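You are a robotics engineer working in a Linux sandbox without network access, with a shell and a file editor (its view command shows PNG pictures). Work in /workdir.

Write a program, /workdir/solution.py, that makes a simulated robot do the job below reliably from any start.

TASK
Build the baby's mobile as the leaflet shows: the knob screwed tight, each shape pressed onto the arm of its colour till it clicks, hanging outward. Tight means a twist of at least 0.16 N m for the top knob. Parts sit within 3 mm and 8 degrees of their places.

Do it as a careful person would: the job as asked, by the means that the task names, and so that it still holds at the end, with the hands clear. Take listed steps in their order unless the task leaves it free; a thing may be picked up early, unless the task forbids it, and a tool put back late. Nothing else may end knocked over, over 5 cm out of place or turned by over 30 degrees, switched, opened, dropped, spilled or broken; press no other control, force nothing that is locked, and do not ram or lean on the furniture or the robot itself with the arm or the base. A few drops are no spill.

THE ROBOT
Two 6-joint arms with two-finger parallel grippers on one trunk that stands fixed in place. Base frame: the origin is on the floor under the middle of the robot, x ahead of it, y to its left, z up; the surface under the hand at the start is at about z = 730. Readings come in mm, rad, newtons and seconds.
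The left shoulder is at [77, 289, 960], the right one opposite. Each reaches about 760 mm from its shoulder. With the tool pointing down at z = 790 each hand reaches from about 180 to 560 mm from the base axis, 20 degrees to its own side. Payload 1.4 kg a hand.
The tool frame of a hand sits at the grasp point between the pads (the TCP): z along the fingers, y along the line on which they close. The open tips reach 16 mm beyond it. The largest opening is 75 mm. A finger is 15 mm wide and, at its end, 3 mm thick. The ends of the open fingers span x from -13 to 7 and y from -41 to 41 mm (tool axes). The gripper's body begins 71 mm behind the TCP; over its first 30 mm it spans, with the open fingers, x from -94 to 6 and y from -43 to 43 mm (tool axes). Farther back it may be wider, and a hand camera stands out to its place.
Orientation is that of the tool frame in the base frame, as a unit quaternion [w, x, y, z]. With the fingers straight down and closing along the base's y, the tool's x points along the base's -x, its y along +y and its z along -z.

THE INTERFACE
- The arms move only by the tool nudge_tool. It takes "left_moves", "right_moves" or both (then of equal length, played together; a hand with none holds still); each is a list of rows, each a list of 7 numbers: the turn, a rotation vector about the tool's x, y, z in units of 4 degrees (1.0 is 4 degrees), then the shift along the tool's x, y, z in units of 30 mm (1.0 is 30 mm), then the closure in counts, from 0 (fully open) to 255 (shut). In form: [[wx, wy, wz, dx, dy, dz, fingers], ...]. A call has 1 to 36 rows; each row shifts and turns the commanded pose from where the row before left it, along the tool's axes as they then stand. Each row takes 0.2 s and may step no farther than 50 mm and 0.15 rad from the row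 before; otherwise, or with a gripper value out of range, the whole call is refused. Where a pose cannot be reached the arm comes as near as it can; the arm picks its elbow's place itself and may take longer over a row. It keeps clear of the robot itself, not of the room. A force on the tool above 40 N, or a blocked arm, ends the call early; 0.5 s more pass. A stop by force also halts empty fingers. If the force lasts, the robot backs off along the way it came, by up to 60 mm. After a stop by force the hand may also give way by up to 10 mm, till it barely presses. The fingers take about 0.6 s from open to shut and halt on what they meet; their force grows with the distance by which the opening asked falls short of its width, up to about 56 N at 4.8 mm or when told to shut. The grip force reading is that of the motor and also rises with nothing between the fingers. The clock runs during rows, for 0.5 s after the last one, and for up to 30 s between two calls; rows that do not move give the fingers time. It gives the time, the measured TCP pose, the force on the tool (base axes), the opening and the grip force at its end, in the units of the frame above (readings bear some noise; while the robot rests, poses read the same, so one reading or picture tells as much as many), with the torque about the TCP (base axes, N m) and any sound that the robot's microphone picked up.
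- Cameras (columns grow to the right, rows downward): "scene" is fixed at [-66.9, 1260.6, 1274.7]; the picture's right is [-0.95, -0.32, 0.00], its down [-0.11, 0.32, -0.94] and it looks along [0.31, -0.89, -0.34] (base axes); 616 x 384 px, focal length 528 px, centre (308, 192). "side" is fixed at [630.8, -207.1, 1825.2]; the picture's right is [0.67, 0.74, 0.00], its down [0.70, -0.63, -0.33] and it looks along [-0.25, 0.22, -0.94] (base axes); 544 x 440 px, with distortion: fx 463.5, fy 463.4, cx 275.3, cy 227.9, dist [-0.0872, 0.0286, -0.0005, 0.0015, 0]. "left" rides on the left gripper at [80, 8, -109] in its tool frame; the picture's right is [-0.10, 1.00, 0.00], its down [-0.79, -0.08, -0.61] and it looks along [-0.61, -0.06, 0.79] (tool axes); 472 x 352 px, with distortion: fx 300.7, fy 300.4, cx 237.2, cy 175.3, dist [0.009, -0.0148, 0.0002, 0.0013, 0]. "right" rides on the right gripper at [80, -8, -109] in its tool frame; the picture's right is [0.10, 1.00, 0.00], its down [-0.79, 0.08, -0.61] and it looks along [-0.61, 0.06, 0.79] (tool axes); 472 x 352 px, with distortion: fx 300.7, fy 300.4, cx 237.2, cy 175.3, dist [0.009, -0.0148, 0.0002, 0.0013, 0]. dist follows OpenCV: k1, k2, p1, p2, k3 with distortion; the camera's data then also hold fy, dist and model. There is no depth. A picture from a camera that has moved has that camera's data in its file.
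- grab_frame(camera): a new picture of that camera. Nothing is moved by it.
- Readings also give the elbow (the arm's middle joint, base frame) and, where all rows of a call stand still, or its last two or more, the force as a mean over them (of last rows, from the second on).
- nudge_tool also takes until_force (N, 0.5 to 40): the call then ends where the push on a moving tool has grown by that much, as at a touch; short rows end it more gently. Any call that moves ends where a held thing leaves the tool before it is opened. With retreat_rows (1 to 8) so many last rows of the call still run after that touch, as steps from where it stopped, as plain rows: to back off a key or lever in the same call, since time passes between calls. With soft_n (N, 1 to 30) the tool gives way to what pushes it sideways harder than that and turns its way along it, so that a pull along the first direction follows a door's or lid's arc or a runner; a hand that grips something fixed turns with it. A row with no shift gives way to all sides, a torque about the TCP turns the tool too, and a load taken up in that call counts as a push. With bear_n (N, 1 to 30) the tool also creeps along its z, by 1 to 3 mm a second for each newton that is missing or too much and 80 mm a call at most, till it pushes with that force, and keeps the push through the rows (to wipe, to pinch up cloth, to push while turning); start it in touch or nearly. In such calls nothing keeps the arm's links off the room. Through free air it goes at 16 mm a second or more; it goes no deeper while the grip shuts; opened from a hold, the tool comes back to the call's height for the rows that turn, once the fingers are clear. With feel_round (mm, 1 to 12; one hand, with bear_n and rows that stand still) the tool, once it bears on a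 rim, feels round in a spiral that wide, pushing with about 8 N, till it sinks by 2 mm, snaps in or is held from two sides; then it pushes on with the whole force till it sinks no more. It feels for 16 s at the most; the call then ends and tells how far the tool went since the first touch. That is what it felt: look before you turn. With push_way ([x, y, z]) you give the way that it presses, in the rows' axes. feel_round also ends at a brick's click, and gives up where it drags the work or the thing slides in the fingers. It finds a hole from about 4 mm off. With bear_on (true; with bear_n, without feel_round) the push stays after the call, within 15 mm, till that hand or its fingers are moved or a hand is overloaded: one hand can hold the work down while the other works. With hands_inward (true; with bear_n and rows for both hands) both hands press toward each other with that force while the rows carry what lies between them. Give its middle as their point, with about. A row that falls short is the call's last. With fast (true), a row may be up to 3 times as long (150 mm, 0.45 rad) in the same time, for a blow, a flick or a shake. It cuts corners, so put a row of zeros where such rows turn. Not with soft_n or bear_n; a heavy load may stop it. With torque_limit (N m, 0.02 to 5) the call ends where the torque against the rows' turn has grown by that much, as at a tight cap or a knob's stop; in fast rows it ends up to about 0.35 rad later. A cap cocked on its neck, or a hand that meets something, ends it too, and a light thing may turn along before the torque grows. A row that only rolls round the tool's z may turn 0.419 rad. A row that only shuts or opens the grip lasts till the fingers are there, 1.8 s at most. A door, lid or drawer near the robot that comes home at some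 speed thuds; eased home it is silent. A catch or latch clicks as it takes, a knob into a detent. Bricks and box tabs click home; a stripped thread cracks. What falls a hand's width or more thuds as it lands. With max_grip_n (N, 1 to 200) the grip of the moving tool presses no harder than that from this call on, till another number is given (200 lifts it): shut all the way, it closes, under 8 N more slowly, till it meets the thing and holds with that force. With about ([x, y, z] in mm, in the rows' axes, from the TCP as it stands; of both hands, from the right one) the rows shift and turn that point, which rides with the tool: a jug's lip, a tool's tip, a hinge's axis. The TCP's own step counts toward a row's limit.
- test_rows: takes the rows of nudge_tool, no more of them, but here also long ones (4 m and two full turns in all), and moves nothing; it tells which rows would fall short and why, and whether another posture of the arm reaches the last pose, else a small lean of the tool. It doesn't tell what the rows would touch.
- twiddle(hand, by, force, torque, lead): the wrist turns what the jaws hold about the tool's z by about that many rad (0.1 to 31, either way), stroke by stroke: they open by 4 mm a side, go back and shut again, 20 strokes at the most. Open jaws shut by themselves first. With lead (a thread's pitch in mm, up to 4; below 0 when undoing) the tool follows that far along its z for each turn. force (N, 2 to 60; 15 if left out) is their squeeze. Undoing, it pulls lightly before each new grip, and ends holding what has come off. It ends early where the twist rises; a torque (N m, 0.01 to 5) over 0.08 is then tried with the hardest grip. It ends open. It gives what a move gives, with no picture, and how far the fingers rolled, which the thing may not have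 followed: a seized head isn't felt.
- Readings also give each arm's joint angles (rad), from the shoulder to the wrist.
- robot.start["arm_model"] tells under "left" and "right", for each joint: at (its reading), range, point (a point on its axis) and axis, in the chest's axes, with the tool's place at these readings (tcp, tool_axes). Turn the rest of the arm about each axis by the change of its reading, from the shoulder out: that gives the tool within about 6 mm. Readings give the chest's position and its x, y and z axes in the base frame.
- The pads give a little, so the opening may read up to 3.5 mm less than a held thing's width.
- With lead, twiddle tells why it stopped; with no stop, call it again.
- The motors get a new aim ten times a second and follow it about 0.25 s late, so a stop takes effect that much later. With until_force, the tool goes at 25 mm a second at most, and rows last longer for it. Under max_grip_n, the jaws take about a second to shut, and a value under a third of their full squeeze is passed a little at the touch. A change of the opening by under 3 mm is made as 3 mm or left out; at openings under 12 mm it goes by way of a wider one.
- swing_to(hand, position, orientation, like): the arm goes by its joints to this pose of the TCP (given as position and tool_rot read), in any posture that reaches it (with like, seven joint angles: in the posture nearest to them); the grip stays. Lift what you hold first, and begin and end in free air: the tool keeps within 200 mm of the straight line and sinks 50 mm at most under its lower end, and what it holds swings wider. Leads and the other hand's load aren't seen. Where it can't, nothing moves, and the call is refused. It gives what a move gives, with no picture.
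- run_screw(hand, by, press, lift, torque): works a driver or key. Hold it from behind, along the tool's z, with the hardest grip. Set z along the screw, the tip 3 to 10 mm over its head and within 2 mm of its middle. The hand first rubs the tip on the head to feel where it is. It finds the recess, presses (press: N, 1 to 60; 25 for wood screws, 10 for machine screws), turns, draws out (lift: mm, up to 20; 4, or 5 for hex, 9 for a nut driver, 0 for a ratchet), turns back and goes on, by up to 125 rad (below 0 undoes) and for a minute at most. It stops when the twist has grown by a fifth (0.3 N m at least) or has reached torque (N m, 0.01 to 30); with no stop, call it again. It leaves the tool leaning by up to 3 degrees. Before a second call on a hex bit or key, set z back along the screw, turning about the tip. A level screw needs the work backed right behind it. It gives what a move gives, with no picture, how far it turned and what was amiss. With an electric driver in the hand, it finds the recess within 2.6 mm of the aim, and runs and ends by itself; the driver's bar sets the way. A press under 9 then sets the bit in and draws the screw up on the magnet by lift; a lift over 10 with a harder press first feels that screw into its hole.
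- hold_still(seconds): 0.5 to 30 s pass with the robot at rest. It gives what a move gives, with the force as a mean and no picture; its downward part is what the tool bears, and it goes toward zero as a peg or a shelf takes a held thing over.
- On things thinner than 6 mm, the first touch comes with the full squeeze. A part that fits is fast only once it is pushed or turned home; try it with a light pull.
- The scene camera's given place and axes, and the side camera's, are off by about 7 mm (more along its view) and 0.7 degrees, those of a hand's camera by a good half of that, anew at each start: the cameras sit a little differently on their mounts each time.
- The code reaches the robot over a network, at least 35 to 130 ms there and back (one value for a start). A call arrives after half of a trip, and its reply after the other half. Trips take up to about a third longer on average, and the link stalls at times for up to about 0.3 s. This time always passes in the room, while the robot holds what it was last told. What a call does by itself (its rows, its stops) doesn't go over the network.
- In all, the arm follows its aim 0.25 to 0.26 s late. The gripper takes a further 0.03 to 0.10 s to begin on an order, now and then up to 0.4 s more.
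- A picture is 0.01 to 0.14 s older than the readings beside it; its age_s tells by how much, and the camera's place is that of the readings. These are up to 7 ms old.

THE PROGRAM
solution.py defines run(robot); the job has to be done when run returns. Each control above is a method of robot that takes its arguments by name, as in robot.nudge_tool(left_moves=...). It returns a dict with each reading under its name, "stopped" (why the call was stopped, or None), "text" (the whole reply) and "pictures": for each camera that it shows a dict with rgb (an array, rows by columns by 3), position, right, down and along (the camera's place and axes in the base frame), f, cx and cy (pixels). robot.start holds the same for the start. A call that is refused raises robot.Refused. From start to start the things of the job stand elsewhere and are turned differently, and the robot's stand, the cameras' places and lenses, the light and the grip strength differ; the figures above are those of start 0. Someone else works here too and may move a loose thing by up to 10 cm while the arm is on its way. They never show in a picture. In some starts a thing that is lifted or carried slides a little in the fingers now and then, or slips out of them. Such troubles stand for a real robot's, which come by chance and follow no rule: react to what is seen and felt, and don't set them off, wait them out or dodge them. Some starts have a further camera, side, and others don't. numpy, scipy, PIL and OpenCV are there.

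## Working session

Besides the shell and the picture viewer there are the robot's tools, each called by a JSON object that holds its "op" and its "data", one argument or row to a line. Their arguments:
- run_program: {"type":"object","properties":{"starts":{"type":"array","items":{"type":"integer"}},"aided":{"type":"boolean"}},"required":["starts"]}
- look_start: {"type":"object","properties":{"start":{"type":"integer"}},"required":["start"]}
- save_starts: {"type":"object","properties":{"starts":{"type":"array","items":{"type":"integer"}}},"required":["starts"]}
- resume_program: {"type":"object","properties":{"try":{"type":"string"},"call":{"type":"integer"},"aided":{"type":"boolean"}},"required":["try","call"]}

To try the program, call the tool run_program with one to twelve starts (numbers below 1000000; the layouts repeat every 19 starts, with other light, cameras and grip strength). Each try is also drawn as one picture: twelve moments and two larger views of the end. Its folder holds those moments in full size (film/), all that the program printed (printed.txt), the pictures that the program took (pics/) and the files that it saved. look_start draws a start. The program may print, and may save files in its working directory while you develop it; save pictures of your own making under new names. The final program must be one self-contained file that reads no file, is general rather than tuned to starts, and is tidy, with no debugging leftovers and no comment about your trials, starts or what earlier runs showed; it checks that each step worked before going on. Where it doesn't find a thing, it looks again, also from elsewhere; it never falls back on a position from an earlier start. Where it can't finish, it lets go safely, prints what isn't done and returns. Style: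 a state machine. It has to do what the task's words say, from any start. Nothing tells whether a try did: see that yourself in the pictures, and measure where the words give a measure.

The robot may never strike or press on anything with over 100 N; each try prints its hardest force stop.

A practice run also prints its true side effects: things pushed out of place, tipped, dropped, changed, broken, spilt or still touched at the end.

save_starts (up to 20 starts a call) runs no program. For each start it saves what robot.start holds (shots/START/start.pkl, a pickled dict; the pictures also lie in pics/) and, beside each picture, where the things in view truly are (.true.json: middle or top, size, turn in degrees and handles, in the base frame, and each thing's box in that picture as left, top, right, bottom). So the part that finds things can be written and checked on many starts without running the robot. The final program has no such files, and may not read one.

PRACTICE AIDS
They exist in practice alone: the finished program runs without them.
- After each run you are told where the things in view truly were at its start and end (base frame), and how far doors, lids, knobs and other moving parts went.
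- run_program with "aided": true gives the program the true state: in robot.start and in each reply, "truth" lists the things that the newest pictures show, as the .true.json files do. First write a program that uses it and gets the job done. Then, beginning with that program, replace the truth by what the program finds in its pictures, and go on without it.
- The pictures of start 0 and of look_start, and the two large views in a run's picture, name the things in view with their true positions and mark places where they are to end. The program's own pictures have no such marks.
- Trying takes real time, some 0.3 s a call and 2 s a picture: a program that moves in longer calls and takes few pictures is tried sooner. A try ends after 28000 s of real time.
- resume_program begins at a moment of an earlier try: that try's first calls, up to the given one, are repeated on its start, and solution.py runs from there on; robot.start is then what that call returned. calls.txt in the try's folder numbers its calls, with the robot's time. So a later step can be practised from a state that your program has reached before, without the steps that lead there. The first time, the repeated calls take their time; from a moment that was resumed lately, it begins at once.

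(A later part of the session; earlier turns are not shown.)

View /workdir/v/b.png

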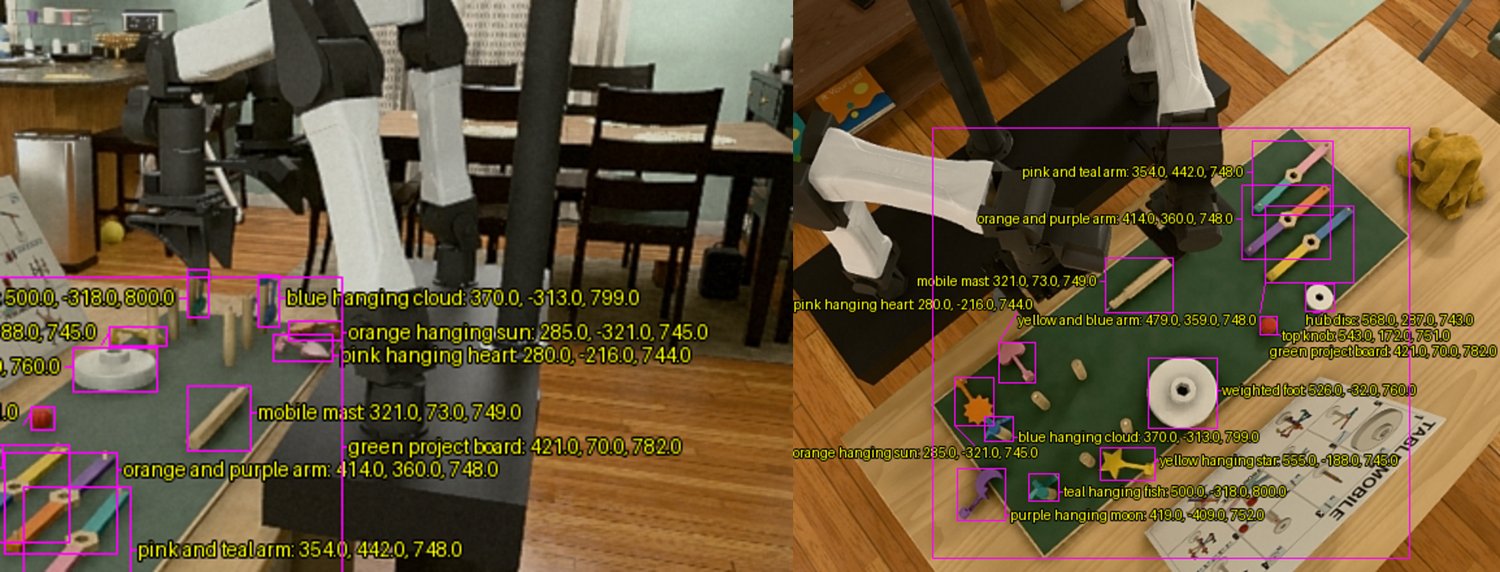

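```bash
cd /workdir
sed -n 234,244p src/e_vis.py; python3 - <<'EOF'
p='src/f_plan.py';s=open(p).read()
s=s.replace('''FAR, HEAP_RADIUS = 60.0, 110.0
''','''POLE = np.array([(-44.0, 0.0, z) for z in range(880, 1300, 45)]), np.full(10, 46.0)
FAR, HEAP_RADIUS, SHOULDER_RADIUS = 60.0, 110.0, 70.0
''')
s=s.replace("[(centre[None], np.array([HEAP_RADIUS])) for centre in world.clutter]","[POLE] + [(centre[None], [HEAP_RADIUS]) for centre in world.clutter]")
s=s.replace('''        self.centres = np.concatenate([centres for centres, _ in balls] + [[(0, 0, 0)]])
        self.radii = np.concatenate([radii for _, radii in balls] + [[0]])
''','''        self.centres, self.radii = (np.concatenate(column) for column in zip(*balls))
''')
s=s.replace('''        rest, load = min(links[1:].min(), self.off_fixed(corners).min()), FAR
''','''        shoulder = np.vstack([centres[:4], points[0] - 60 * UP])
        own = gripper_distance(carried(inverse(tool), shoulder), opening).min() - SHOULDER_RADIUS
        rest, load = min(links[1:].min(), self.off_fixed(corners).min(), own), FAR
''')
s=s.replace('''                       self.off_fixed(held).min())
''','''                       self.off_fixed(held).min(), norm(held[::5, None] - shoulder, axis=2).min() - SHOULDER_RADIUS)
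''')
s=s.replace("level((0, 0, 8), (90 + turn, 270 + turn), 18, abs(turn) / 60)","level((0, 0, 9), (90 + turn, 270 + turn), 18, abs(turn) / 60)")
s=s.replace('''@lru_cache(maxsize=None)
def grasps_of(name):''','''def off_bar(name, tool, width):
    """How far the fingers that hold a shape stay from the bar under its cap, which would take the push meant for it."""
    edges = np.array([(x, y, 0) for x in range(-30, 11, 2) for y in (-9, 9)] + [(10, y, 0) for y in range(-8, 9, 2)])
    return finger_distance(carried(inverse(tool), edges), width - 3).min() if name in SHAPES else FAR


@lru_cache(maxsize=None)
def grasps_of(name):''')
s=s.replace('''                    found.append((tool, pinch.width, pinch.pose[:3, 3], pinch.cost + pad_cost, pinch.firm))
''','''                    firm = pinch.firm and off_bar(name, tool, pinch.width) > 2.8
                    found.append((tool, pinch.width, pinch.pose[:3, 3], pinch.cost + pad_cost, firm))
''')
s=s.replace('''            only = inverse(world.value[name]), held_by.width, held_by.point, 0.0, held_by.firm
''','''            tool = inverse(world.value[name])
            only = tool, held_by.width, held_by.point, 0.0, held_by.firm and off_bar(name, tool, held_by.width) > 0.7
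''')
open(p,'w').write(s)

p='src/e_vis.py';s=open(p).read()
s=s.replace("WOBBLE = spread(0.2, 0.1, 0.7, 1.0)  # of the mast in its socket","WOBBLE = adjoint(shift(z=15)) @ spread(0.15, 0.1, 0.7, 1.0) @ adjoint(shift(z=15)).T  # of the mast in its socket")
open(p,'w').write(s)
EOF
cat dev/p3.py dev/plib.py; cat > dev/d1.py <<'EOF'
j=job_of('033_start0',10**6);w=j.world
print(w.clutter,w.pose('disc')[:3,3],w.pose('foot')[:3,3],j.setbacks,len(j.shunned['disc']))
P=Planner(w,'disc');goals=goals_of(w,'disc')
for side in SIDES:
    c=P.costs(side,P.start);print(side,np.isfinite(c).sum(),len(c),[int(np.isfinite(c+P.costs(side,g)).sum()) for g in goals])
    for k in np.argsort(c)[:6]:
        if np.isfinite(c[k]):
            tool=P.start.pose@P.grasps.tools[k];print(c[k],tool[:3,2],P.obstacles[side].gaps(w.rough_joints(side,tool),62,tool))
print(w.pose('disc'))
EOF
dev/r.sh dev/d1.py
```

```text
        return screens

    def take(self, name, match):
        self.world.observe(self.camera, name, match.pose, match.information, match.gradient)
        self.matches[name] = match
        self.world.best_view[name] = max(self.world.best_view.get(name, 0), match.length * match.support)

    def unslip(self, name, match):
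        """Moves a part along its slide if it fits better there, and gives the match to go on with."""
        model, world = MODELS[name], self.world
        slip = model.slide and self.picture.slip(model, match.pose, self.screens(name, match.pose))
exec(open('dev/plib.py').read())
from collections import defaultdict
c=spread(1,1,1,1)
def do(w,n,p,out,t):
    s=w.pose(n);lean=lambda T:np.degrees(np.arccos(-(T@p.grasp)[2,2]))
    out.append(f"{n[:4]}{'' if p.goal.seat else '>(%.0f,%.0f)'%tuple(p.goal.pose[:2,3])}:{p.side[0]}{p.cost:.1f}/{lean(s):.0f}/{lean(p.goal.pose):.0f}"+('' if time.time()-t<8 else f'[{time.time()-t:.0f}s]'))
    if p.goal.seat: w.add(n,p.goal.seat.parent,p.goal.seat.pose if n!='knob' else shift(z=STACK_TOP),c)
    else: w.add(n,None,p.goal.pose,c)
def move(w,n,site,goals_of,out):
    for hop in range(3):
        t=time.time();goals=goals_of();p=Planner(w,n).plan(goals,site)
        if p is None: out.append(f'{n[:6]}:FAIL');return False
        do(w,n,p,out,t)
        if p.goal.seat is not None or n=='foot' or not goals: return True
for L in map(int,sys.argv[1:]):
    w=world_of(L);site=choose_site(w);out=[]
    for n in PARTS[1:]:
        if n in w and crowding(w,n,site)>0: move(w,n,site,lambda:[],out)
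    move(w,'foot',site,lambda:[Place(frame(site)@spin(UP,30*k)) for k in range(12)],out)
    for n in PARTS[1:7]:
        if n not in w or not move(w,n,site,lambda:goals_of(w,n),out):
            if n not in w: out.append(n[:4]+':?')
            s=seats_of(w,n)[0];w.add(n,s.parent,s.pose,c)
    out.append('\n    ')
    for _ in range(14):
        left=[n for n in SHAPES if n in w and w.parent[n] is None]
        if not left: break
        t=time.time();r=plan_shapes(w,left,defaultdict(list))
        if r is None: out.append(f'FAIL{left}');break
        if r[0]: out.append(f'T{r[0]}');w.value['foot']=w.value['foot']@spin(UP,-r[0])
        do(w,r[1],r[2],out,t)
    print(L,site[:2],' '.join(out),flush=True)
def world_of(L): return loads(open(f'dev/worlds/{L}.pkl','rb').read())[0]
def built(w,site,yaw,shapes=SHAPES):
    w=copy.deepcopy(w);c=spread(1,1,1,1)
    w.add('foot',None,frame((*site,BOARD_Z))@spin(UP,yaw),c);w.add('mast','foot',shift(z=12),c);w.add('disc','mast',shift(z=160),c)
    for k,a in enumerate(ARMS): w.add(a,'mast',shift(z=168+10*k)@spin(UP,ARMS[a][2]),c)
    w.add('knob','mast',shift(z=198),c)
    for n in shapes:
        arm=next(a for a in ARMS if SHAPES[n] in ARMS[a]);w.add(n,arm,spin(UP,180*ARMS[arm].index(SHAPES[n]))@shift(PIN_RADIUS,0,9.5),c)
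    return w
def pitch_of(G):
    z=G.tools[:,:3,2];return np.degrees(np.arctan2(-z[:,0],-z[:,2]))   # 0 from the top, +90 from outside, -90 from inside
def feasible(p,side,pose,rise,back=BACK_OFF):
    c=p.costs(side,pose,rise,back);return np.array([np.isfinite(c[k]) and p.clear(side,pose,rise,k,back) for k in range(len(c))])
[array([530.61, 656.18, 730.  ])] [568.81 301.21 746.99] [308.62  43.11 739.1 ] Counter({'disc': 5}) 0
left 601 5184 [0, 0, 0, 0, 0, 0]
1.1806070554199453 [ 0.34 -0.   -0.94] [-3.66 30.   76.07 60.  ]
1.1818887472882589 [ 0.33  0.08 -0.94] [-3.62 30.   75.85 60.  ]
1.1824539438363797 [ 0.33 -0.09 -0.94] [-3.7  30.   75.82 60.  ]
1.1832629634608791 [ 0.34 -0.   -0.94] [-5.17 30.   75.43 60.  ]
1.1833185033017128 [ 0.34 -0.   -0.94] [-2.65 30.   75.71 60.  ]
1.1837788228739066 [ 0.34 -0.   -0.94] [-7.99 30.   75.02 60.  ]
right 0 5184 [0, 0, 0, 0, 0, 0]
[[ -0.71  -0.7   -0.   568.81]
 [ -0.7    0.71  -0.   301.21]
 [  0.     0.    -1.   746.99]
 [  0.     0.     0.     1.  ]]
```

```bash
cd /workdir; python3 - <<'EOF'
p='src/c_mesh.py';s=open(p).read()
s=s.replace("def __init__(self, pieces, spacing=2.5, round_from=np.inf, yaw_period=360, slide=None):","def __init__(self, pieces, spacing=2.5, round_from=np.inf, yaw_period=360, slide=None, reversible=False):")
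s=s.replace("self.yaw_period, self.slide = yaw_period, slide","self.yaw_period, self.slide, self.reversible = yaw_period, slide, reversible")
s=s.replace('''            if cv2.pointPolygonTest(footprint, centre[:2].tolist(), True) > 0.05 * heights[k] and not any(alike):
''','''            steady = cv2.pointPolygonTest(footprint, centre[:2].tolist(), True) > 0.05 * heights[k]
            if steady and not any(alike) and not (self.reversible and down[2] > 0.9):
''')
s=s.replace('''3.5, 15, 60, (0, 0, 0, 0, 0, 0.52)),
        "knob"''','''3.5, 15, 60, (0, 0, 0, 0, 0, 0.52), True),
        "knob"''')
open(p,'w').write(s)

p='src/d_est.py';s=open(p).read()
s=s.replace('''    def built_in(self, name):''','''    def mobile(self):
        """The foot and all that is built on it."""
        return [name for name in self.things() if self.root(name) == "foot"]

    def built_in(self, name):''')
open(p,'w').write(s)

p='src/e_vis.py';s=open(p).read()
s=s.replace('''        self.world.loosen(key, cov)
        self.world.sure.discard(key)
''','''        self.world.loosen(key, cov)
        if self.world.loose(key):
            self.world.sure.discard(key)
''')
old=s[s.index('    def find_yaw(self'):s.index('# The least and the most')]
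new='''    def find_yaw(self):
        """Seeks the mobile all round its axis by the colours of its arms. Tells whether they show."""
        world, turns, arms = self.world, np.arange(0, 360, 2), [arm for arm in ARMS if self.world.built_in(arm)]
        if not arms:
            return False
        points = np.concatenate([carried(world.relative("foot", arm), MODELS[arm].cloud[:150]) for arm in arms])
        colours = np.concatenate([MODELS[arm].colours[MODELS[arm].cloud_faces[:150]] for arm in arms])
        foot, bars = world.relative(self.camera, "foot"), colours != COLOURS.index("wood")
        pixels = np.array([self.picture.pixels(carried(foot @ spin(UP, -turn), points[bars])) for turn in turns])
        score = np.sum(self.picture.share_of(colours[bars], pixels, 3) * self.picture.shows(pixels), 1)
        if score.max() < 8:
            return False
        turn = 0 if score[0] > 0.93 * score.max() else turns[score.argmax()]
        world.value["foot"] = world.value["foot"] @ spin(UP, -turn)
        world.loosen("foot", spread(5, 0, 0, 3) if turn else spread(0.5, 0, 0, 1))
        return True

    def follow_all(self, names):
        """Follows these things, the board and the surest first."""
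        for name in sorted(names, key=lambda name: (name != "board", np.trace(self.world.doubt(self.camera, name)))):
            self.follow(name)

    def mobile_fit(self):
        """The lengths of the mobile's outline that fit the picture, and that don't."""
        return [sum(notes[name].length for name in self.world.mobile() if name in notes) for notes in (self.matches, self.missed)]

    def regain(self):
        """Seeks the mobile anew, with its mast upright. If that fails, the world stays as it was, but isn't sure of it."""
        world, names = self.world, self.world.mobile()
        before = copy.deepcopy((world.__dict__, self.matches, self.missed))
        world.reset("mast", turned(world.value["mast"], swing(world.value["mast"][:3, 2], UP)), 9 * WOBBLE)
        world.value["mast"][:3, 3] = 0, 0, BOSS_TOP - SOCKET_DEPTH
        if "foot" not in self.matches:
            self.find("foot")
        self.find_yaw()
        for name in names:
            self.matches.pop(name, None), self.missed.pop(name, None)
        self.follow_all(names)
        fitting, missing = self.mobile_fit()
        log('regain', fitting, missing)
        if fitting < 3 * missing + 150:
            world.__dict__, self.matches, self.missed = before
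        world.sure.discard("foot")

    def study(self):
        """Follows all known things, and seeks the parts that aren't known."""
        world = self.world
        self.follow_all(world.things())
        for name, match in self.missed.items():
            if world.loose(name) and match.filled < 0.35 and match.support < 0.6 and match.share > 0.45:
                world.forget(name)
        fitting, missing = self.mobile_fit()
        if world.built_in("mast") and missing > 0.7 * fitting + 100:
            self.regain()
        self.view = inverse(world.pose(self.camera))
        for name in PARTS:
            if name not in world:
                self.find(name)


'''
s=s.replace(old,new)
s=s.replace('''                if self.matches[name].support > 0.72:
                    self.world.sure.add(name)
''','''                if self.matches[name].support > 0.72:
                    self.world.sure.add(name)
        fitting, missing = self.mobile_fit()
        if self.world.built_in("mast") and "mast" in self.matches and fitting > 4 * missing + 300:
            self.world.sure.add("foot")
''')
open(p,'w').write(s)

p='src/g_move.py';s=open(p).read()
s=s.replace('''        self.droop = self.droop + gain * (offset - self.droop)
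''','''        self.droop = np.clip(self.droop + gain * (offset - self.droop), -MOST_DROOP, MOST_DROOP)
''')
s=s.replace("STIFFNESS = np","MOST_DROOP = np.array([8, 22, 22, 40, 40, 30]) / 1000\nSTIFFNESS = np")
s=s.replace('''            self.learn(0.4 if attempt else 0.7)
''','''            if self.force[2] > 12:
                raise Setback(f"the {self.side} hand rests on something")
            self.learn(0.4 if attempt else 0.7)
''')
open(p,'w').write(s)

p='src/i_job.py';s=open(p).read()
s=s.replace('''        world = self.world
        if self.holding():
            return State.CARRY
        if max(self.setbacks.values(), default=0) > PATIENCE:
            return State.FINISH
        if "board" not in world:
            return State.SURVEY
        for self.part in PARTS:
            if self.part not in world or (world.loose(self.part) and self.part not in world.sure):
                return State.LOCATE
''','''        world, quitting = self.world, max(self.setbacks.values(), default=0) > PATIENCE
        if self.holding():
            self.sought = "foot"
            return State.CARRY if quitting or self.part == "foot" or "foot" in world.sure else State.LOCATE
        if quitting:
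            return State.FINISH
        if "board" not in world:
            return State.SURVEY
        for self.sought in PARTS:
            if not (world.built_in(self.sought) or self.sought in world.sure):
                self.part = self.sought
                return State.LOCATE
''')
s=s.replace("self.site, self.turn_left = None, 0.0","self.sought, self.site, self.turn_left = None, None, 0.0")
s=s.replace('''        for hand in sorted(self.hands.values(), key=lambda hand: norm(spot - SHOULDERS[hand.side])):
            hand.open()
            if norm((spot - hand.other.pose[:3, 3])[:2]) < 260:
''','''        empty = [hand for hand in self.hands.values() if not self.world.children(hand.side)]
        for hand in sorted(empty, key=lambda hand: norm(spot - SHOULDERS[hand.side])):
            hand.open()
            if norm((spot - hand.other.pose[:3, 3])[:2]) < 260:
''')
s=s.replace("through=[self.part])\n            if joints is not None:","through=self.world.mobile() if self.sought == \"foot\" else [self.sought])\n            if joints is not None:")
s=s.replace('''        world, name = self.world, self.part
        distances = (270, 380)''','''        world, name = self.world, self.sought
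        distances = (270, 380)''')
s=s.replace('''        tried, spots = [], list(SEARCH_SPOTS)
''','''        if world.children(name):
            return self.locate_mobile()
        tried, spots = [], list(SEARCH_SPOTS)
''')
s=s.replace('''    # -- Picking, carrying and laying down
''','''    def locate_mobile(self):
        for _ in range(6):
            self.view(self.world.pose("foot")[:3, 3] + 90 * UP, (380, 480))
            if "foot" in self.world.sure:
                return State.CHOOSE
        raise Setback("the mobile doesn't show as it was built")

    # -- Picking, carrying and laying down
''')
s=s.replace('''        goals = [] if quitting else self.goals() if goal.seat or self.part == "foot" else [goal]
''','''        aside = quitting or (self.part == "mast" and goal.seat and self.foot_astray())
        goals = [] if aside else self.goals() if goal.seat or self.part == "foot" else [goal]
''')
s=s.replace('''        if world.loose("foot") and norm(world.pose("foot")[:3, 3] - self.site) > 20:
            return self.choose_for_site()''','''        if self.foot_astray():
            return self.choose_for_site()''')
s=s.replace('''    def choose_for_site(self):''','''    def foot_astray(self):
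        return self.world.loose("foot") and norm(self.world.pose("foot")[:3, 3] - self.site) > 20

    def choose_for_site(self):''')
s=s.replace('''        self.check_load()
        if plan.goal.seat is None:
            return State.LAY
''','''        self.check_load()
        if plan.goal.seat is None:
            return State.LAY
        self.check_seat()
''')
s=s.replace('''    def check_fit(self, jolt):''','''    def check_seat(self):
        if self.plan.goal.seat.parent not in self.world or norm(between(self.plan.goal.pose, self.goal_pose())[:3]) > 35:
            self.world.sure.discard("foot")
            raise Setback("its seat has moved")
        if "foot" not in self.world.sure and self.part != "mast":
            raise Setback("its seat isn't where it was")

    def check_fit(self, jolt):''')
s=s.replace('''        self.check_load()
        self.hand.other.look()
        log('fit\'''','''        if self.part in SHAPES:
            self.world.loosen(self.plan.goal.seat.parent, jolt ** 2 * spread(0, 0, 0.3, 0.3))
        self.check_load()
        self.hand.other.look()
        self.check_seat()
        log('fit\'''')
s=s.replace('''        hand.other.look()
        hand.settle(self.over_goal(goal.rise - 5)''','''        hand.other.look()
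        self.check_seat()
        hand.settle(self.over_goal(goal.rise - 5)''')
old=s[s.index('        way = self.goal_pose()[:3, :3] @ (-0.25'):s.index('    def release(self)')]
new='''        way, start = self.goal_pose()[:3, :3] @ (-0.4, 0, -1), self.over_goal(0)
        for newtons in (4, 7, 10, 13, 16, 19, 22, 25):
            if self.cell.clicked or self.misfit()[2] > 7 or norm(self.misfit()[:2]) > 3.5 or self.mast_lean() > 7:
                break
            hand.push(self.over_goal(min(3, self.misfit()[2])), newtons * way, self.mouth(), 2)
            log('press', newtons, self.cell.clicked, full('foot'), full('mast'))
            self.check_fit(1)
        for part in (0.4, 0):
            hand.push(start if part == 0 else self.over_goal(0), part * newtons * way, self.mouth())
            self.check_fit(1.5)
        if not self.cell.clicked:
            self.give_up_grasp("it doesn't click")
        return State.RELEASE

    def mast_lean(self):
        return np.arccos(self.world.pose("mast")[2, 2]) / DEGREE

'''
s=s.replace(old,new)
s=s.replace("        if all(sight.find_yaw() is None for sight in sights):","        if not any(sight.find_yaw() for sight in sights):")
s=s.replace('''                self.part = name
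                sights = [self.view(world.middle(name) + 30''','''                self.part = self.sought = name
                sights = [self.view(world.middle(name) + 30''')
s=s.replace('''            self.view(world.middle(name), (200, 340))
        if not world.best_view''','''            self.sought = name
            self.view(world.middle(name), (200, 340))
        if not world.best_view''')
open(p,'w').write(s)
EOF
cat > dev/x3.py <<'EOF'
def prelude(j):
    j.cell.clicked=False;j.setbacks.clear();j.sought=None;j.world.sure.add('foot')
    if j.state==State.PICK: j.state=State.CHOOSE
STOP_AFTER=1
EOF
./mk.py -r 033_start1 531 -r 033_start2 636 dev/x3.py; cat > dev/d1.py <<'EOF'
import time
for n in SHAPES:
    t=time.time();g=grasps_of(n);print(n,len(g.firm),g.firm.sum(),time.time()-t)
z=g.tools[g.firm][:,:3,2];print(np.unique(np.degrees(np.arctan2(-z[:,0],-z[:,2]))[np.abs(z[:,1])<.01].round(),return_counts=True))
EOF
dev/r.sh dev/d1.py
```

```text
resume runs/033_start1 531
resume runs/033_start2 636
cloud 4487 199 1.4047820568084717
fish 4646 201 1.3976566791534424
moon 3986 199 1.3645057678222656
star 4379 201 1.2700443267822266
heart 5535 201 1.4689898490905762
sun 5519 196 1.5764148235321045
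(array([-90., -80., -70., -60., -50., -40., -30., -20., -10.,   0.,  10.,  20.,  30.,  40.,  50.,  60.,  70.,  80.,  90., 100.]), array([ 3,  3,  2,  1,  2,  2,  3,  5,  6, 29,  6,  5,  3,  2,  2,  1,  2,  3,  3,  2]))
```

{"op": "resume_program", "data": {
  "try": "runs/033_start1",
  "call": 531,
  "aided": true
}}

```text
start 1: the program ran to its end; ended at 1823 s after 547 calls; force stops 0; side effects: none; picture: runs/039_start1/film.png
truly, at the start (base frame, mm): weighted foot middle [438.0, 8.0, 760.0], turned -85.0 degrees; mobile mast middle [317.0, 2.0, 749.0], turned 95.0 degrees; hub disc middle [568.0, 239.0, 743.0], turned -95.0 degrees; yellow and blue arm middle [470.0, 290.0, 748.0], turned -91.0 degrees; pink and teal arm middle [340.0, 292.0, 748.0], turned -91.0 degrees; orange and purple arm middle [405.0, 291.0, 748.0], turned 89.0 degrees; top knob middle [573.0, 16.0, 751.0], turned 159.0 degrees; yellow hanging star middle [577.0, -229.0, 741.0], turned -11.0 degrees; blue hanging cloud middle [373.0, -383.0, 799.0], turned -1.0 degrees; pink hanging heart middle [286.0, -241.0, 744.0], turned -174.0 degrees; teal hanging fish middle [503.0, -385.0, 800.0], turned -1.0 degrees; orange hanging sun middle [338.0, -460.0, 740.0], turned 141.0 degrees; purple hanging moon middle [445.0, -276.0, 755.0], turned -27.0 degrees; green project board middle [417.0, 1.0, 782.0], turned -91.0 degrees
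truly, at the end (base frame, mm): weighted foot middle [292.0, 42.0, 760.0], turned -155.0 degrees; mobile mast middle [293.0, 39.0, 856.0], turned 25.0 degrees; hub disc middle [294.0, 38.0, 915.0], turned 144.0 degrees; yellow and blue arm middle [294.0, 37.0, 929.0], turned 85.0 degrees; pink and teal arm middle [295.0, 37.0, 939.0], turned 144.0 degrees; orange and purple arm middle [295.0, 37.0, 948.0], turned -156.0 degrees; top knob middle [295.0, 36.0, 961.0], turned 51.0 degrees; yellow hanging star middle [577.0, -229.0, 741.0], turned -11.0 degrees; blue hanging cloud middle [283.0, -73.0, 900.0], turned 83.0 degrees; pink hanging heart middle [286.0, -241.0, 744.0], turned -174.0 degrees; teal hanging fish middle [384.0, -28.0, 910.0], turned 143.0 degrees; orange hanging sun middle [192.0, -7.0, 915.0], turned -158.0 degrees; purple hanging moon middle [399.0, 78.0, 915.0], turned -156.0 degrees; green project board middle [417.0, 1.0, 782.0], turned -91.0 degrees; baby mobile leaflet middle [770.0, 34.0, 863.0], turned -86.0 degrees
[1057 1782s] turn (knob): the left hand was stopped: stopped in row 25 (left hand): the held thing left the tool; the commanded pose is now the measured one
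[1078 1823s] pick (star): the fingers don't get round it
calls 1078 clock 1823 real 1329 cpu 131
```

```bash
cd /workdir; ./lg 039_start1 '' 170 | grep -v 'settle\|near grasp\|vantage' | head -150
```

```text
[531 0s] == CHOOSE cloud real 0 cpu 0
[531 0s] == PICK cloud real 8 cpu 8 right cost 0.7 w 18 seat lean 15/10
[539 938s] at grasp [ 0.32 -0.34 -0.83] [ 0.6 -1.3 1.6]
[540 939s] gripped 16.9 18.0
[542 941s] lifted 16.9 [-1.13 -0.19 -0.67 -0.79 -2.76 1.03]
[542 941s] == CARRY cloud real 32 cpu 9
[545 955s] == CLICK_ON cloud real 52 cpu 11
[551 964s] fit [-0.42 -1. 15.73 -0.19 -0.08 -0.07] 0.11 [-1.5 -1.1 -2.4] mast [307.33 45.15] [0.15 0.05]
[555 969s] fit [-0.08 -0.45 12.68 0.18 0.05 -0.1 ] 0.11 [0.2 0.4 0.9] mast [307.35 45.14] [0.13 0.08]
[556 970s] peck 0 [ 0.45 -0.53 2.95 -0.86 -1.46 -0.15] [-1.3 -2.1 -0.1]
[558 970s] fit [ 0.21 -0.44 3.19 -0.78 -1.28 -0.28] 0.12 [-1.3 -2.1 -0.1] mast [307.43 45.16] [0.12 0.03]
[559 974s] press 4 False ('foot', [302, 48, 760], -153.0, 0) ('mast', [302, 48, 856], 22.0, 0)
[561 974s] fit [-0.32 -0.33 0.86 -0.58 -0.86 -0.17] 0.13 [ 0.52 -0.05 0.94] mast [307.39 45.27] [-0. -0.15]
[562 976s] press 7 False ('foot', [302, 49, 760], -153.0, 0) ('mast', [302, 48, 856], 23.0, 1)
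[564 976s] fit [-0.4 -0.31 0.57 -0.61 -1. -0.33] 0.13 [2.64 1.37 6.28] mast [307.38 45.54] [-0.32 -0.62]
[565 979s] press 10 False ('foot', [302, 49, 760], -153.0, 0) ('mast', [301, 47, 856], 23.0, 1)
[567 979s] fit [-0.33 -0.22 0.56 -0.19 -0.98 -0.89] 0.13 [ 1.77 -1.02 7.5 ] mast [307.39 45.84] [-0.73 -1.13]
[568 982s] nudge_tool heard: snap
[568 982s] press 13 True ('foot', [302, 49, 760], -154.0, 0) ('mast', [301, 46, 856], 24.0, 2)
[570 982s] fit [-0. 0. -0.32 0.92 -0.1 -1.19] 0.13 [ 2.08 -1.72 11. ] mast [307.43 45.81] [-0.95 -1.69]
[573 984s] fit [ 0. -0. -0.36 0.89 -0.07 -1.14] 0.13 [-2.85 -3.95 4.5 ] mast [307.35 45.79] [-0.82 -1.76]
[576 988s] fit [-0.13 -0.04 -0.47 0.79 -0.04 -1.08] 0.13 [-2.63 -3.77 -3.18] mast [307.19 45.21] [-0.09 0.04]
[576 988s] == RELEASE cloud real 130 cpu 18
[581 993s] seated [ 0.17 -0. -0.1 0.62 0.07 -1.1 ] [-0.01 -0.05]
[581 993s] == CHOOSE cloud real 139 cpu 19
[581 993s] == TURN knob real 141 cpu 21
[591 1019s] knob grip 28.6 35.1
[592 1023s] stroke 15 [0.96 0.14 1.24] [0.03, -0.06, 0.45]
[596 1025s] turned 75 of 105 knob [ 0.01 0. 197.97] foot [309.36 46.05 739.26] [-0.11 0.02] ('knob', [304, 50, 961], -13.0, 0) ('foot', [304, 50, 760], 134.0, 0)
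[600 1034s] knob grip 28.6 34.7
[601 1036s] stroke 5 [ 0.5 -0.85 3.5 ] [0.07, -0.01, 0.36]
[605 1039s] turned 0 of 30 knob [ 0.01 -0.01 198.15] foot [309.72 46.17 739.27] [-0.11 -0.06] ('knob', [304, 50, 961], -14.0, 0) ('foot', [304, 50, 760], 134.0, 0)
[609 1047s] knob grip 28.6 35.3
[610 1049s] stroke 5 [ 1.3 -2.18 4.38] [0.09, 0.05, 0.4]
[614 1052s] turned 0 of 30 knob [ 0. -0.01 198.16] foot [309.78 46. 739.27] [-0.08 -0.03] ('knob', [304, 50, 961], -15.0, 0) ('foot', [304, 50, 760], 134.0, 0)
[618 1060s] knob grip 28.6 35.2
[619 1062s] stroke 5 [ 1.99 -2.76 2.93] [0.12, 0.02, 0.39]
[623 1065s] turned 0 of 30 knob [ 0. -0.01 198.14] foot [309.88 45.69 739.28] [-0.1 -0.02] ('knob', [304, 50, 961], -16.0, 0) ('foot', [304, 50, 760], 133.0, 0)
[627 1073s] knob grip 28.6 35.6
[628 1075s] stroke 5 [-2.45 2.67 0.41] [0.1, -0.01, 0.38]
[632 1078s] turned 0 of 30 knob [ 0. -0.01 198.18] foot [309.76 46.15 739.28] [-0.05 -0.05] ('knob', [304, 50, 961], -16.0, 0) ('foot', [304, 50, 760], 133.0, 0)
[636 1086s] knob grip 28.4 35.5
[637 1088s] stroke 5 [ 0.15 -1.2 1.09] [0.16, 0.02, 0.44]
[641 1091s] turned 1 of 30 knob [ 0. -0.01 198.19] foot [309.36 46.1 739.29] [-0.1 -0.08] ('knob', [303, 50, 961], -18.0, 0) ('foot', [304, 50, 760], 132.0, 0)
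[645 1099s] knob grip 28.4 35.1
[646 1101s] stroke 5 [ 1.83 -2.1 3.52] [0.14, -0.01, 0.39]
[650 1104s] turned 1 of 30 knob [ 0. -0.01 198.18] foot [309.33 46.33 739.29] [-0.03 -0.05] ('knob', [304, 50, 961], -19.0, 0) ('foot', [304, 50, 760], 132.0, 0)
[654 1112s] knob grip 28.3 34.7
[655 1114s] stroke 5 [ 1.45 -2.16 3.77] [0.17, 0.03, 0.44]
[659 1117s] turned 0 of 30 knob [ 0. -0. 198.12] foot [309.27 46.8 739.3 ] [ 0.01 -0.09] ('knob', [304, 50, 961], -20.0, 0) ('foot', [304, 50, 760], 131.0, 0)
[663 1125s] knob grip 28.2 35.0
[664 1127s] stroke 5 [ 0.2 -1.15 0.78] [0.11, 0.02, 0.39]
[668 1130s] turned 0 of 30 knob [ 0. -0. 198.15] foot [309.06 46.9 739.3 ] [-0. -0.14] ('knob', [304, 50, 961], -21.0, 0) ('foot', [304, 50, 760], 131.0, 0)
[672 1138s] knob grip 28.2 35.4
[673 1140s] stroke 5 [ 1.35 -1.34 4.18] [0.14, 0.01, 0.35]
[677 1143s] turned 0 of 30 knob [ 0. -0. 198.17] foot [309.37 46.8 739.31] [-0.09 -0.17] ('knob', [304, 50, 961], -22.0, 0) ('foot', [304, 50, 760], 131.0, 0)
[681 1151s] knob grip 28.2 34.7
[682 1153s] stroke 5 [-1.28 0.38 0.79] [0.08, -0.02, 0.32]
[686 1156s] turned 0 of 30 knob [ 0. -0. 198.16] foot [309.29 46.63 739.31] [-0.07 -0.15] ('knob', [304, 50, 961], -22.0, 0) ('foot', [304, 50, 760], 131.0, 0)
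[690 1164s] knob grip 28.1 35.6
[691 1166s] stroke 5 [-3.06 2.9 -0.03] [0.13, 0.03, 0.3]
[695 1169s] turned 0 of 30 knob [ 0. -0. 198.15] foot [309.11 46.93 739.31] [-0.01 -0.14] ('knob', [304, 50, 961], -22.0, 0) ('foot', [304, 50, 760], 131.0, 0)
[699 1177s] knob grip 28.1 35.5
[700 1179s] stroke 5 [-1.38 0.97 -0.17] [0.1, 0.01, 0.3]
[704 1182s] turned 0 of 30 knob [ 0. -0. 198.15] foot [309.01 46.8 739.32] [-0.01 -0.14] ('knob', [304, 50, 961], -23.0, 0) ('foot', [304, 50, 760], 131.0, 0)
[708 1190s] knob grip 28.0 35.4
[709 1192s] stroke 5 [-1.23 1.29 -0.1 ] [0.16, 0.06, 0.31]
[713 1195s] turned 0 of 30 knob [ 0. -0.01 198.13] foot [308.91 46.79 739.32] [-0.02 -0.15] ('knob', [304, 50, 961], -23.0, 0) ('foot', [304, 50, 760], 131.0, 0)
[717 1204s] knob grip 28.1 35.8
[718 1206s] stroke 5 [-0.77 0.41 1.59] [0.15, 0.04, 0.3]
[722 1209s] turned 0 of 30 knob [ 0. -0. 198.1] foot [309.06 46.71 739.32] [-0.03 -0.12] ('knob', [304, 50, 961], -24.0, 0) ('foot', [304, 50, 760], 130.0, 0)
[726 1217s] knob grip 28.0 35.1
[727 1219s] stroke 5 [-2.89 2.58 0.6 ] [0.1, 0.05, 0.26]
[731 1222s] turned 0 of 30 knob [ 0. -0. 198.11] foot [309.05 46.66 739.32] [-0.04 -0.13] ('knob', [304, 50, 961], -24.0, 0) ('foot', [304, 50, 760], 130.0, 0)
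[735 1230s] knob grip 28.0 35.8
[736 1232s] stroke 5 [-1.43 1.36 0.08] [0.12, 0.1, 0.29]
[740 1235s] turned 0 of 30 knob [ 0. -0. 198.17] foot [309.09 46.74 739.33] [-0.06 -0.12] ('knob', [304, 50, 961], -25.0, 0) ('foot', [304, 50, 760], 130.0, 0)
[744 1243s] knob grip 27.8 35.3
[745 1245s] stroke 5 [-2.44 2.64 0.42] [0.11, 0.04, 0.27]
[749 1248s] turned 0 of 30 knob [ 0. -0. 198.12] foot [308.65 46.9 739.32] [ 0.02 -0.14] ('knob', [304, 50, 961], -25.0, 0) ('foot', [304, 50, 760], 130.0, 0)
[753 1257s] knob grip 27.8 35.6
[754 1259s] stroke 5 [ 2.1 -2.25 2.49] [0.05, -0.01, 0.47]
[758 1261s] turned 25 of 30 knob [ 0.01 0. 198.39] foot [309.9 46.58 739.3 ] [-0.11 -0.12] ('knob', [305, 50, 961], -51.0, 0) ('foot', [305, 50, 760], 104.0, 0)
[760 1264s] == CHOOSE knob real 550 cpu 36
[760 1264s] == PICK fish real 550 cpu 36 right cost 0.7 w 18 seat lean 25/20
[768 1275s] at grasp [-0.03 0.31 -0.15] [-4.3 2.4 1.3]
[769 1277s] gripped 16.9 18.0
[771 1279s] lifted 16.9 [-0.57 -0.26 -0.75 -0.29 -1.95 -0.69]
[771 1279s] == CARRY fish real 561 cpu 37
[775 1298s] == CLICK_ON fish real 581 cpu 41
[781 1308s] fit [ 0.83 0.93 18.03 -0.2 -0.14 -0.41] 0.12 [-0.7 -0.5 -0.7] mast [310.21 46.9 ] [-0.04 -0.07]
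[786 1315s] fit [-0.09 1.01 13.59 0.01 0.06 -0.26] 0.11 [ 0.6 0.7 -0.3] mast [310.2 46.89] [-0.04 -0.09]
[792 1326s] fit [ 0.42 -1. 12.84 -0.1 0.04 0.03] 0.11 [1.2 3.7 0.9] mast [310.21 46.88] [-0.02 -0.09]
[795 1329s] fit [ 0.42 0.03 13.36 -0.05 0.01 0.04] 0.10 [0.3 2. 0.4] mast [310.27 46.9 ] [-0.02 -0.1 ]
[796 1331s] peck 0 [ 0.3 0.19 3.54 0.84 -1.65 -0.06] [-0.2 0.3 0.8]
[798 1331s] fit [ 0.34 0.23 3.84 0.34 -1.63 -0.14] 0.13 [-0.2 0.3 0.8] mast [310.3 46.88] [-0.13 -0.07]
[799 1335s] press 4 False ('foot', [305, 50, 760], 104.0, 0) ('mast', [305, 50, 856], -79.0, 0)
[801 1335s] fit [-0.36 -0.36 0.93 -0.56 -0.73 -0.59] 0.13 [0.9 2.09 0.98] mast [310.18 46.97] [-0.28 -0.15]
[802 1338s] press 7 False ('foot', [305, 50, 760], 104.0, 0) ('mast', [304, 50, 856], -78.0, 1)
[804 1338s] fit [-0.46 -0.23 0.63 -0.59 -1.63 -1.32] 0.14 [0.5 1.42 6.86] mast [310.39 47.28] [-1.02 -0.51]
[805 1340s] press 10 False ('foot', [305, 50, 760], 104.0, 0) ('mast', [302, 49, 856], -77.0, 2)
[807 1340s] fit [-0.26 0.52 0.28 0.38 -1.77 -1.62] 0.23 [-0.27 0.39 8.46] mast [310.68 46.99] [-2.15 -0.79]
[808 1344s] press 13 False ('foot', [305, 50, 760], 104.0, 0) ('mast', [302, 48, 856], -76.0, 3)
[810 1344s] fit [-0.25 0.01 0.65 0.35 -1.08 -1.4 ] 0.14 [-1.11 -1.06 11.31] mast [311.01 47.42] [-2.48 -1.43]
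[811 1346s] press 16 False ('foot', [305, 50, 760], 104.0, 0) ('mast', [301, 48, 856], -76.0, 3)
[813 1346s] fit [-0.24 -0.14 0.63 0.7 -1.12 -0.6 ] 0.14 [-2.35 -2.15 15.23] mast [311.16 47.63] [-2.64 -2.02]
[814 1349s] press 19 False ('foot', [306, 51, 760], 104.0, 0) ('mast', [301, 47, 856], -76.0, 4)
[816 1349s] fit [-0.34 -0.02 0.56 0.34 -0.72 -0.42] 0.14 [-4.42 -3.27 19.09] mast [311.3 47.9] [-2.78 -2.48]
[817 1352s] press 22 False ('foot', [306, 51, 760], 104.0, 0) ('mast', [301, 47, 856], -76.0, 4)
[819 1352s] fit [-0.49 0.09 0.47 0.15 -0.4 -0.5 ] 0.15 [-5.52 -3.47 21.18] mast [311.52 48.24] [-2.82 -2.66]
[820 1354s] nudge_tool heard: snap
[820 1354s] press 25 True ('foot', [306, 51, 760], 104.0, 0) ('mast', [301, 47, 856], -75.0, 4)
[822 1354s] fit [-0.06 -0.22 -0.19 -0.64 0.13 -0.65] 0.14 [-4.25 -4.78 22.49] mast [311.52 48.16] [-2.91 -2.61]
[825 1357s] fit [-0.11 -0.09 -0.25 -0.82 0.15 -0.51] 0.15 [-4.09 -5.93 17.96] mast [310.08 49.23] [-2.72 -2.44]
[828 1362s] fit [-0.3 -0.3 -0.62 -0.62 0.12 -0.76] 0.14 [-2.9 -3.72 0.85] mast [309.61 48.43] [-0.5 -0.76]
[828 1362s] == RELEASE fish real 705 cpu 56
[833 1367s] seated [-0.09 -0. -0.3 -0.51 0.27 -0.79] [-0.66 -0.42]
[833 1367s] == CHOOSE fish real 714 cpu 57
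[833 1367s] == TURN knob real 718 cpu 60
[843 1395s] knob grip 28.2 35.0
[844 1401s] stroke 25 [ 2.36 -1.75 4.51] [-0.06, -0.12, 0.49]
[848 1404s] turned 144 of 180 knob [ -0. -0. 198.22] foot [314.17 46.2 739.78] [0.03 0.22] ('knob', [311, 49, 961], 166.0, 0) ('foot', [311, 49, 760], -38.0, 0)
[852 1414s] knob grip 28.2 35.2
[853 1417s] stroke 10 [-3.32 3.23 0.21] [0.08, -0.01, 0.28]
[857 1420s] turned 1 of 68 knob [ -0. 0. 198.22] foot [314.16 46.03 739.72] [0.04 0.19] ('knob', [311, 49, 961], 165.0, 0) ('foot', [311, 49, 760], -38.0, 0)
[861 1429s] knob grip 28.1 35.7
[862 1432s] stroke 9 [-2.74 3.17 0.34] [0.11, -0.01, 0.21]
[866 1435s] turned 0 of 60 knob [ -0. -0. 198.19] foot [314.21 46.25 739.66] [0.04 0.19] ('knob', [311, 49, 961], 165.0, 0) ('foot', [311, 49, 760], -38.0, 0)
[870 1444s] knob grip 28.0 40.0
[871 1446s] stroke 9 [-0.5 0.74 0.72] [0.12, 0.03, 0.4]
[875 1449s] turned 52 of 60 knob [ 0. -0. 198.02] foot [315.7 44.97 739.61] [0.13 0.18] ('knob', [313, 48, 961], 112.0, 0) ('foot', [312, 48, 760], -90.0, 0)
[877 1452s] == CHOOSE knob real 838 cpu 66
[877 1452s] == PICK sun real 838 cpu 66 right cost 2.0 w 18 seat lean 10/70
[885 1466s] at grasp [0.04 0.03 0.21] [-1.2 0.6 1.6]
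[886 1467s] gripped 16.9 18.0
[888 1469s] lifted 16.9 [ 0.17 -0.28 0.05 -1.69 0.64 2.19]
[888 1469s] == CARRY sun real 853 cpu 66
[892 1486s] == CLICK_ON sun real 871 cpu 68
[900 1502s] fit [-0.59 0.2 17.51 0.65 0.02 0.33] 0.17 [-1.4 -1.5 -1.1] mast [316.05 44.67] [0.07 0.26]
[907 1514s] fit [-0.09 0.6 14.85 0.26 0.08 0.06] 0.17 [-3.7 -0.7 -1.2] mast [316.02 44.82] [0.06 0.25]
[908 1515s] peck 0 [ 0.05 -0.06 1.92 -1.59 -1.09 0. ] [-1.8 -2.1 1.5]
[910 1515s] fit [-0.37 -0.3 1.86 -1.31 -1.53 0.25] 0.19 [-1.8 -2.1 1.5] mast [316.01 44.64] [-0.03 0.16]
[911 1518s] press 4 False ('foot', [312, 48, 760], -90.0, 0) ('mast', [312, 48, 856], 86.0, 0)
[913 1518s] fit [-0.43 -0.11 1.4 0.26 -0.15 0.63] 0.20 [2.49 0.09 3.83] mast [315.92 45.27] [-0.15 0.05]
[914 1521s] press 7 False ('foot', [312, 48, 760], -90.0, 0) ('mast', [312, 47, 856], 86.0, 0)
[916 1521s] fit [-0.43 -0.02 1.43 0.18 -0.12 0.53] 0.19 [ 2.69 -1.96 5.21] mast [315.94 45.54] [-0.25 -0.08]
[917 1524s] press 10 False ('foot', [312, 48, 760], -90.0, 0) ('mast', [312, 48, 856], 86.0, 1)
[919 1524s] fit [-0.37 -0.05 1.4 0.67 0.2 0.19] 0.19 [ 0.5 -4.33 8.72] mast [315.76 45.73] [-0.33 -0.09]
[920 1527s] press 13 False ('foot', [312, 48, 760], -90.0, 0) ('mast', [312, 48, 856], 87.0, 0)
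[922 1527s] fit [-0.25 0.04 1.36 0.69 0.16 -0.41] 0.19 [-0.69 -5.56 11.35] mast [315.58 45.67] [-0.27 0.11]
```

```bash
cd /workdir
./lg 039_start1 '922 1527s' 170 | grep -v 'settle\|near grasp\|vantage\|knob grip' | awk '!/ fit /||++n%3==0' | cut -c1-150 | head -90
```

```text
[923 1529s] press 16 False ('foot', [312, 48, 760], -90.0, 0) ('mast', [312, 48, 856], 87.0, 0)
[926 1532s] press 19 False ('foot', [312, 48, 760], -90.0, 0) ('mast', [312, 49, 856], 88.0, 0)
[928 1532s] fit [-0.29 0.01 0.56 0.04 0.34 -1.29] 0.36 [-2.09 -7.14 13.62] mast [315.11 45.08] [-0.28 0.52]
[929 1536s] press 22 False ('foot', [312, 48, 760], -90.0, 0) ('mast', [312, 49, 856], 89.0, 0)
[932 1538s] nudge_tool heard: snap
[932 1538s] press 25 True ('foot', [312, 49, 760], -90.0, 0) ('mast', [311, 50, 856], 90.0, 1)
[937 1543s] fit [-2.56 1.54 4.32 0.85 0.37 -0.86] 0.32 [-1.57 -8.01 12.9 ] mast [314.15 47.55] [-0.52 0.67]
[940 1547s] == RELEASE sun real 994 cpu 79
[945 1553s] seated [ 0.11 0.12 0.83 0.68 0.1 -0.32] [ 1.29 -0.74]
[945 1553s] == CHOOSE sun real 1008 cpu 80
[945 1553s] == PICK moon real 1016 cpu 88 right cost 2.6 w 18 [546. -65.] lean 22/22
[956 1582s] at grasp [ 0.63 -0.09 0.54] [ 5. 1.3 -2. ]
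[957 1584s] gripped 16.4 18.0
[959 1586s] lifted 16.4 [-1.4 -0.67 -0.75 -0.78 0.22 -0.04]
[959 1586s] == CARRY moon real 1036 cpu 89
[963 1604s] == LAY moon real 1058 cpu 92 right cost 0.2 w 18 [546. -65.] lean 22/22
[966 1609s] down [-0.25 -0.54 0.09 -0. -0. -0.01] [-0.8 -1.4 4.5]
[969 1612s] == CHOOSE moon real 1067 cpu 92
[969 1612s] == PICK moon real 1067 cpu 92 right cost 1.3 w 18 seat lean 40/51
[980 1635s] at grasp [ 0.62 -0.24 0.96] [-7.6 -0.8 2.1]
[981 1636s] gripped 16.9 18.0
[983 1638s] lifted 16.9 [-0.88 0.04 0.01 -0.05 0.02 0.76]
[983 1638s] == CARRY moon real 1083 cpu 93
[986 1651s] == CLICK_ON moon real 1097 cpu 96
[999 1671s] fit [ 0.85 0.08 13.97 0.03 -0.27 -0.01] 0.27 [-3.2 -2.5 -2.7] mast [314.56 48.67] [ 1.73 -1.06]
[1014 1696s] fit [ 0. -0.29 13.09 -0.02 0.22 -0.18] 0.15 [-2.4 -2.9 -2.5] mast [314.7 48.15] [ 1.76 -0.92]
[1015 1698s] peck 0 [-0.42 1.09 4.11 0.62 0.94 -0.07] [-0.2 -0.7 2.2]
[1018 1701s] press 4 False ('foot', [312, 49, 760], -90.0, 0) ('mast', [314, 48, 856], 91.0, 2)
[1021 1705s] press 7 False ('foot', [312, 49, 760], -90.0, 0) ('mast', [314, 48, 856], 91.0, 1)
[1023 1705s] fit [-0.41 -1.09 0.01 0.91 -0.86 -0.2 ] 1.06 [-2.46 -1.58 3.35] mast [314.95 48.84] [ 1.29 -0.86]
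[1024 1708s] press 10 False ('foot', [312, 49, 760], -90.0, 0) ('mast', [312, 50, 856], 91.0, 1)
[1027 1712s] press 13 False ('foot', [312, 49, 760], -90.0, 0) ('mast', [311, 52, 856], 92.0, 2)
[1030 1716s] press 16 False ('foot', [312, 49, 760], -90.0, 0) ('mast', [311, 54, 856], 91.0, 3)
[1032 1716s] fit [-0.39 -1.51 -0.38 0.3 -2.08 0.96] 1.00 [-0.05 -0.01 11.95] mast [315.87 47.67] [-0.13 2.71]
[1033 1720s] nudge_tool heard: snap
[1033 1720s] press 19 True ('foot', [312, 49, 760], -90.0, 0) ('mast', [311, 55, 857], 91.0, 4)
[1041 1731s] fit [-0.42 -0.34 -0.37 -0.7 0.02 0.79] 1.08 [2.19 3.75 0.49] mast [314.14 48.38] [ 1.33 -0.66]
[1041 1731s] == RELEASE moon real 1226 cpu 107
[1046 1736s] seated [ 0.16 0. 0.83 -0.62 0.1 0.96] [1.76 0.08]
[1046 1736s] == CHOOSE moon real 1234 cpu 108
[1046 1736s] == TURN knob real 1248 cpu 121
[1057 1782s] nudge_tool stopped in row 25 (left hand): the held thing left the tool; the commanded pose is now the measured one
[1057 1782s] turn (knob): the left hand was stopped: stopped in row 25 (left hand): the held thing left the tool; the commanded pose is now the measur
[1057 1782s] == RECOVER knob real 1289 cpu 123
[1062 1788s] regain 2168.8701443701784 0
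[1062 1788s] == CHOOSE knob real 1302 cpu 125
[1062 1788s] == LOCATE foot real 1302 cpu 125
[1066 1798s] == CHOOSE foot real 1309 cpu 126
[1066 1798s] == PICK star real 1313 cpu 130 right cost 2.0 w 18 [ 424. -125.] lean 6/12
[1078 1823s] at grasp [3.44 0.5 2.91] [ 6.2 0.8 -1.3]
[1078 1823s] pick (star): the fingers don't get round it
[1078 1823s] leaflet [-22 -3 1]; foot [0 1 0]; mast [ 0 1 -1]; disc [ 0 -8 -2]; knob [0 1 0]; yellow/blue arm [ 0 1 -1]; pink/teal arm [-1 1 -1]; oran
```

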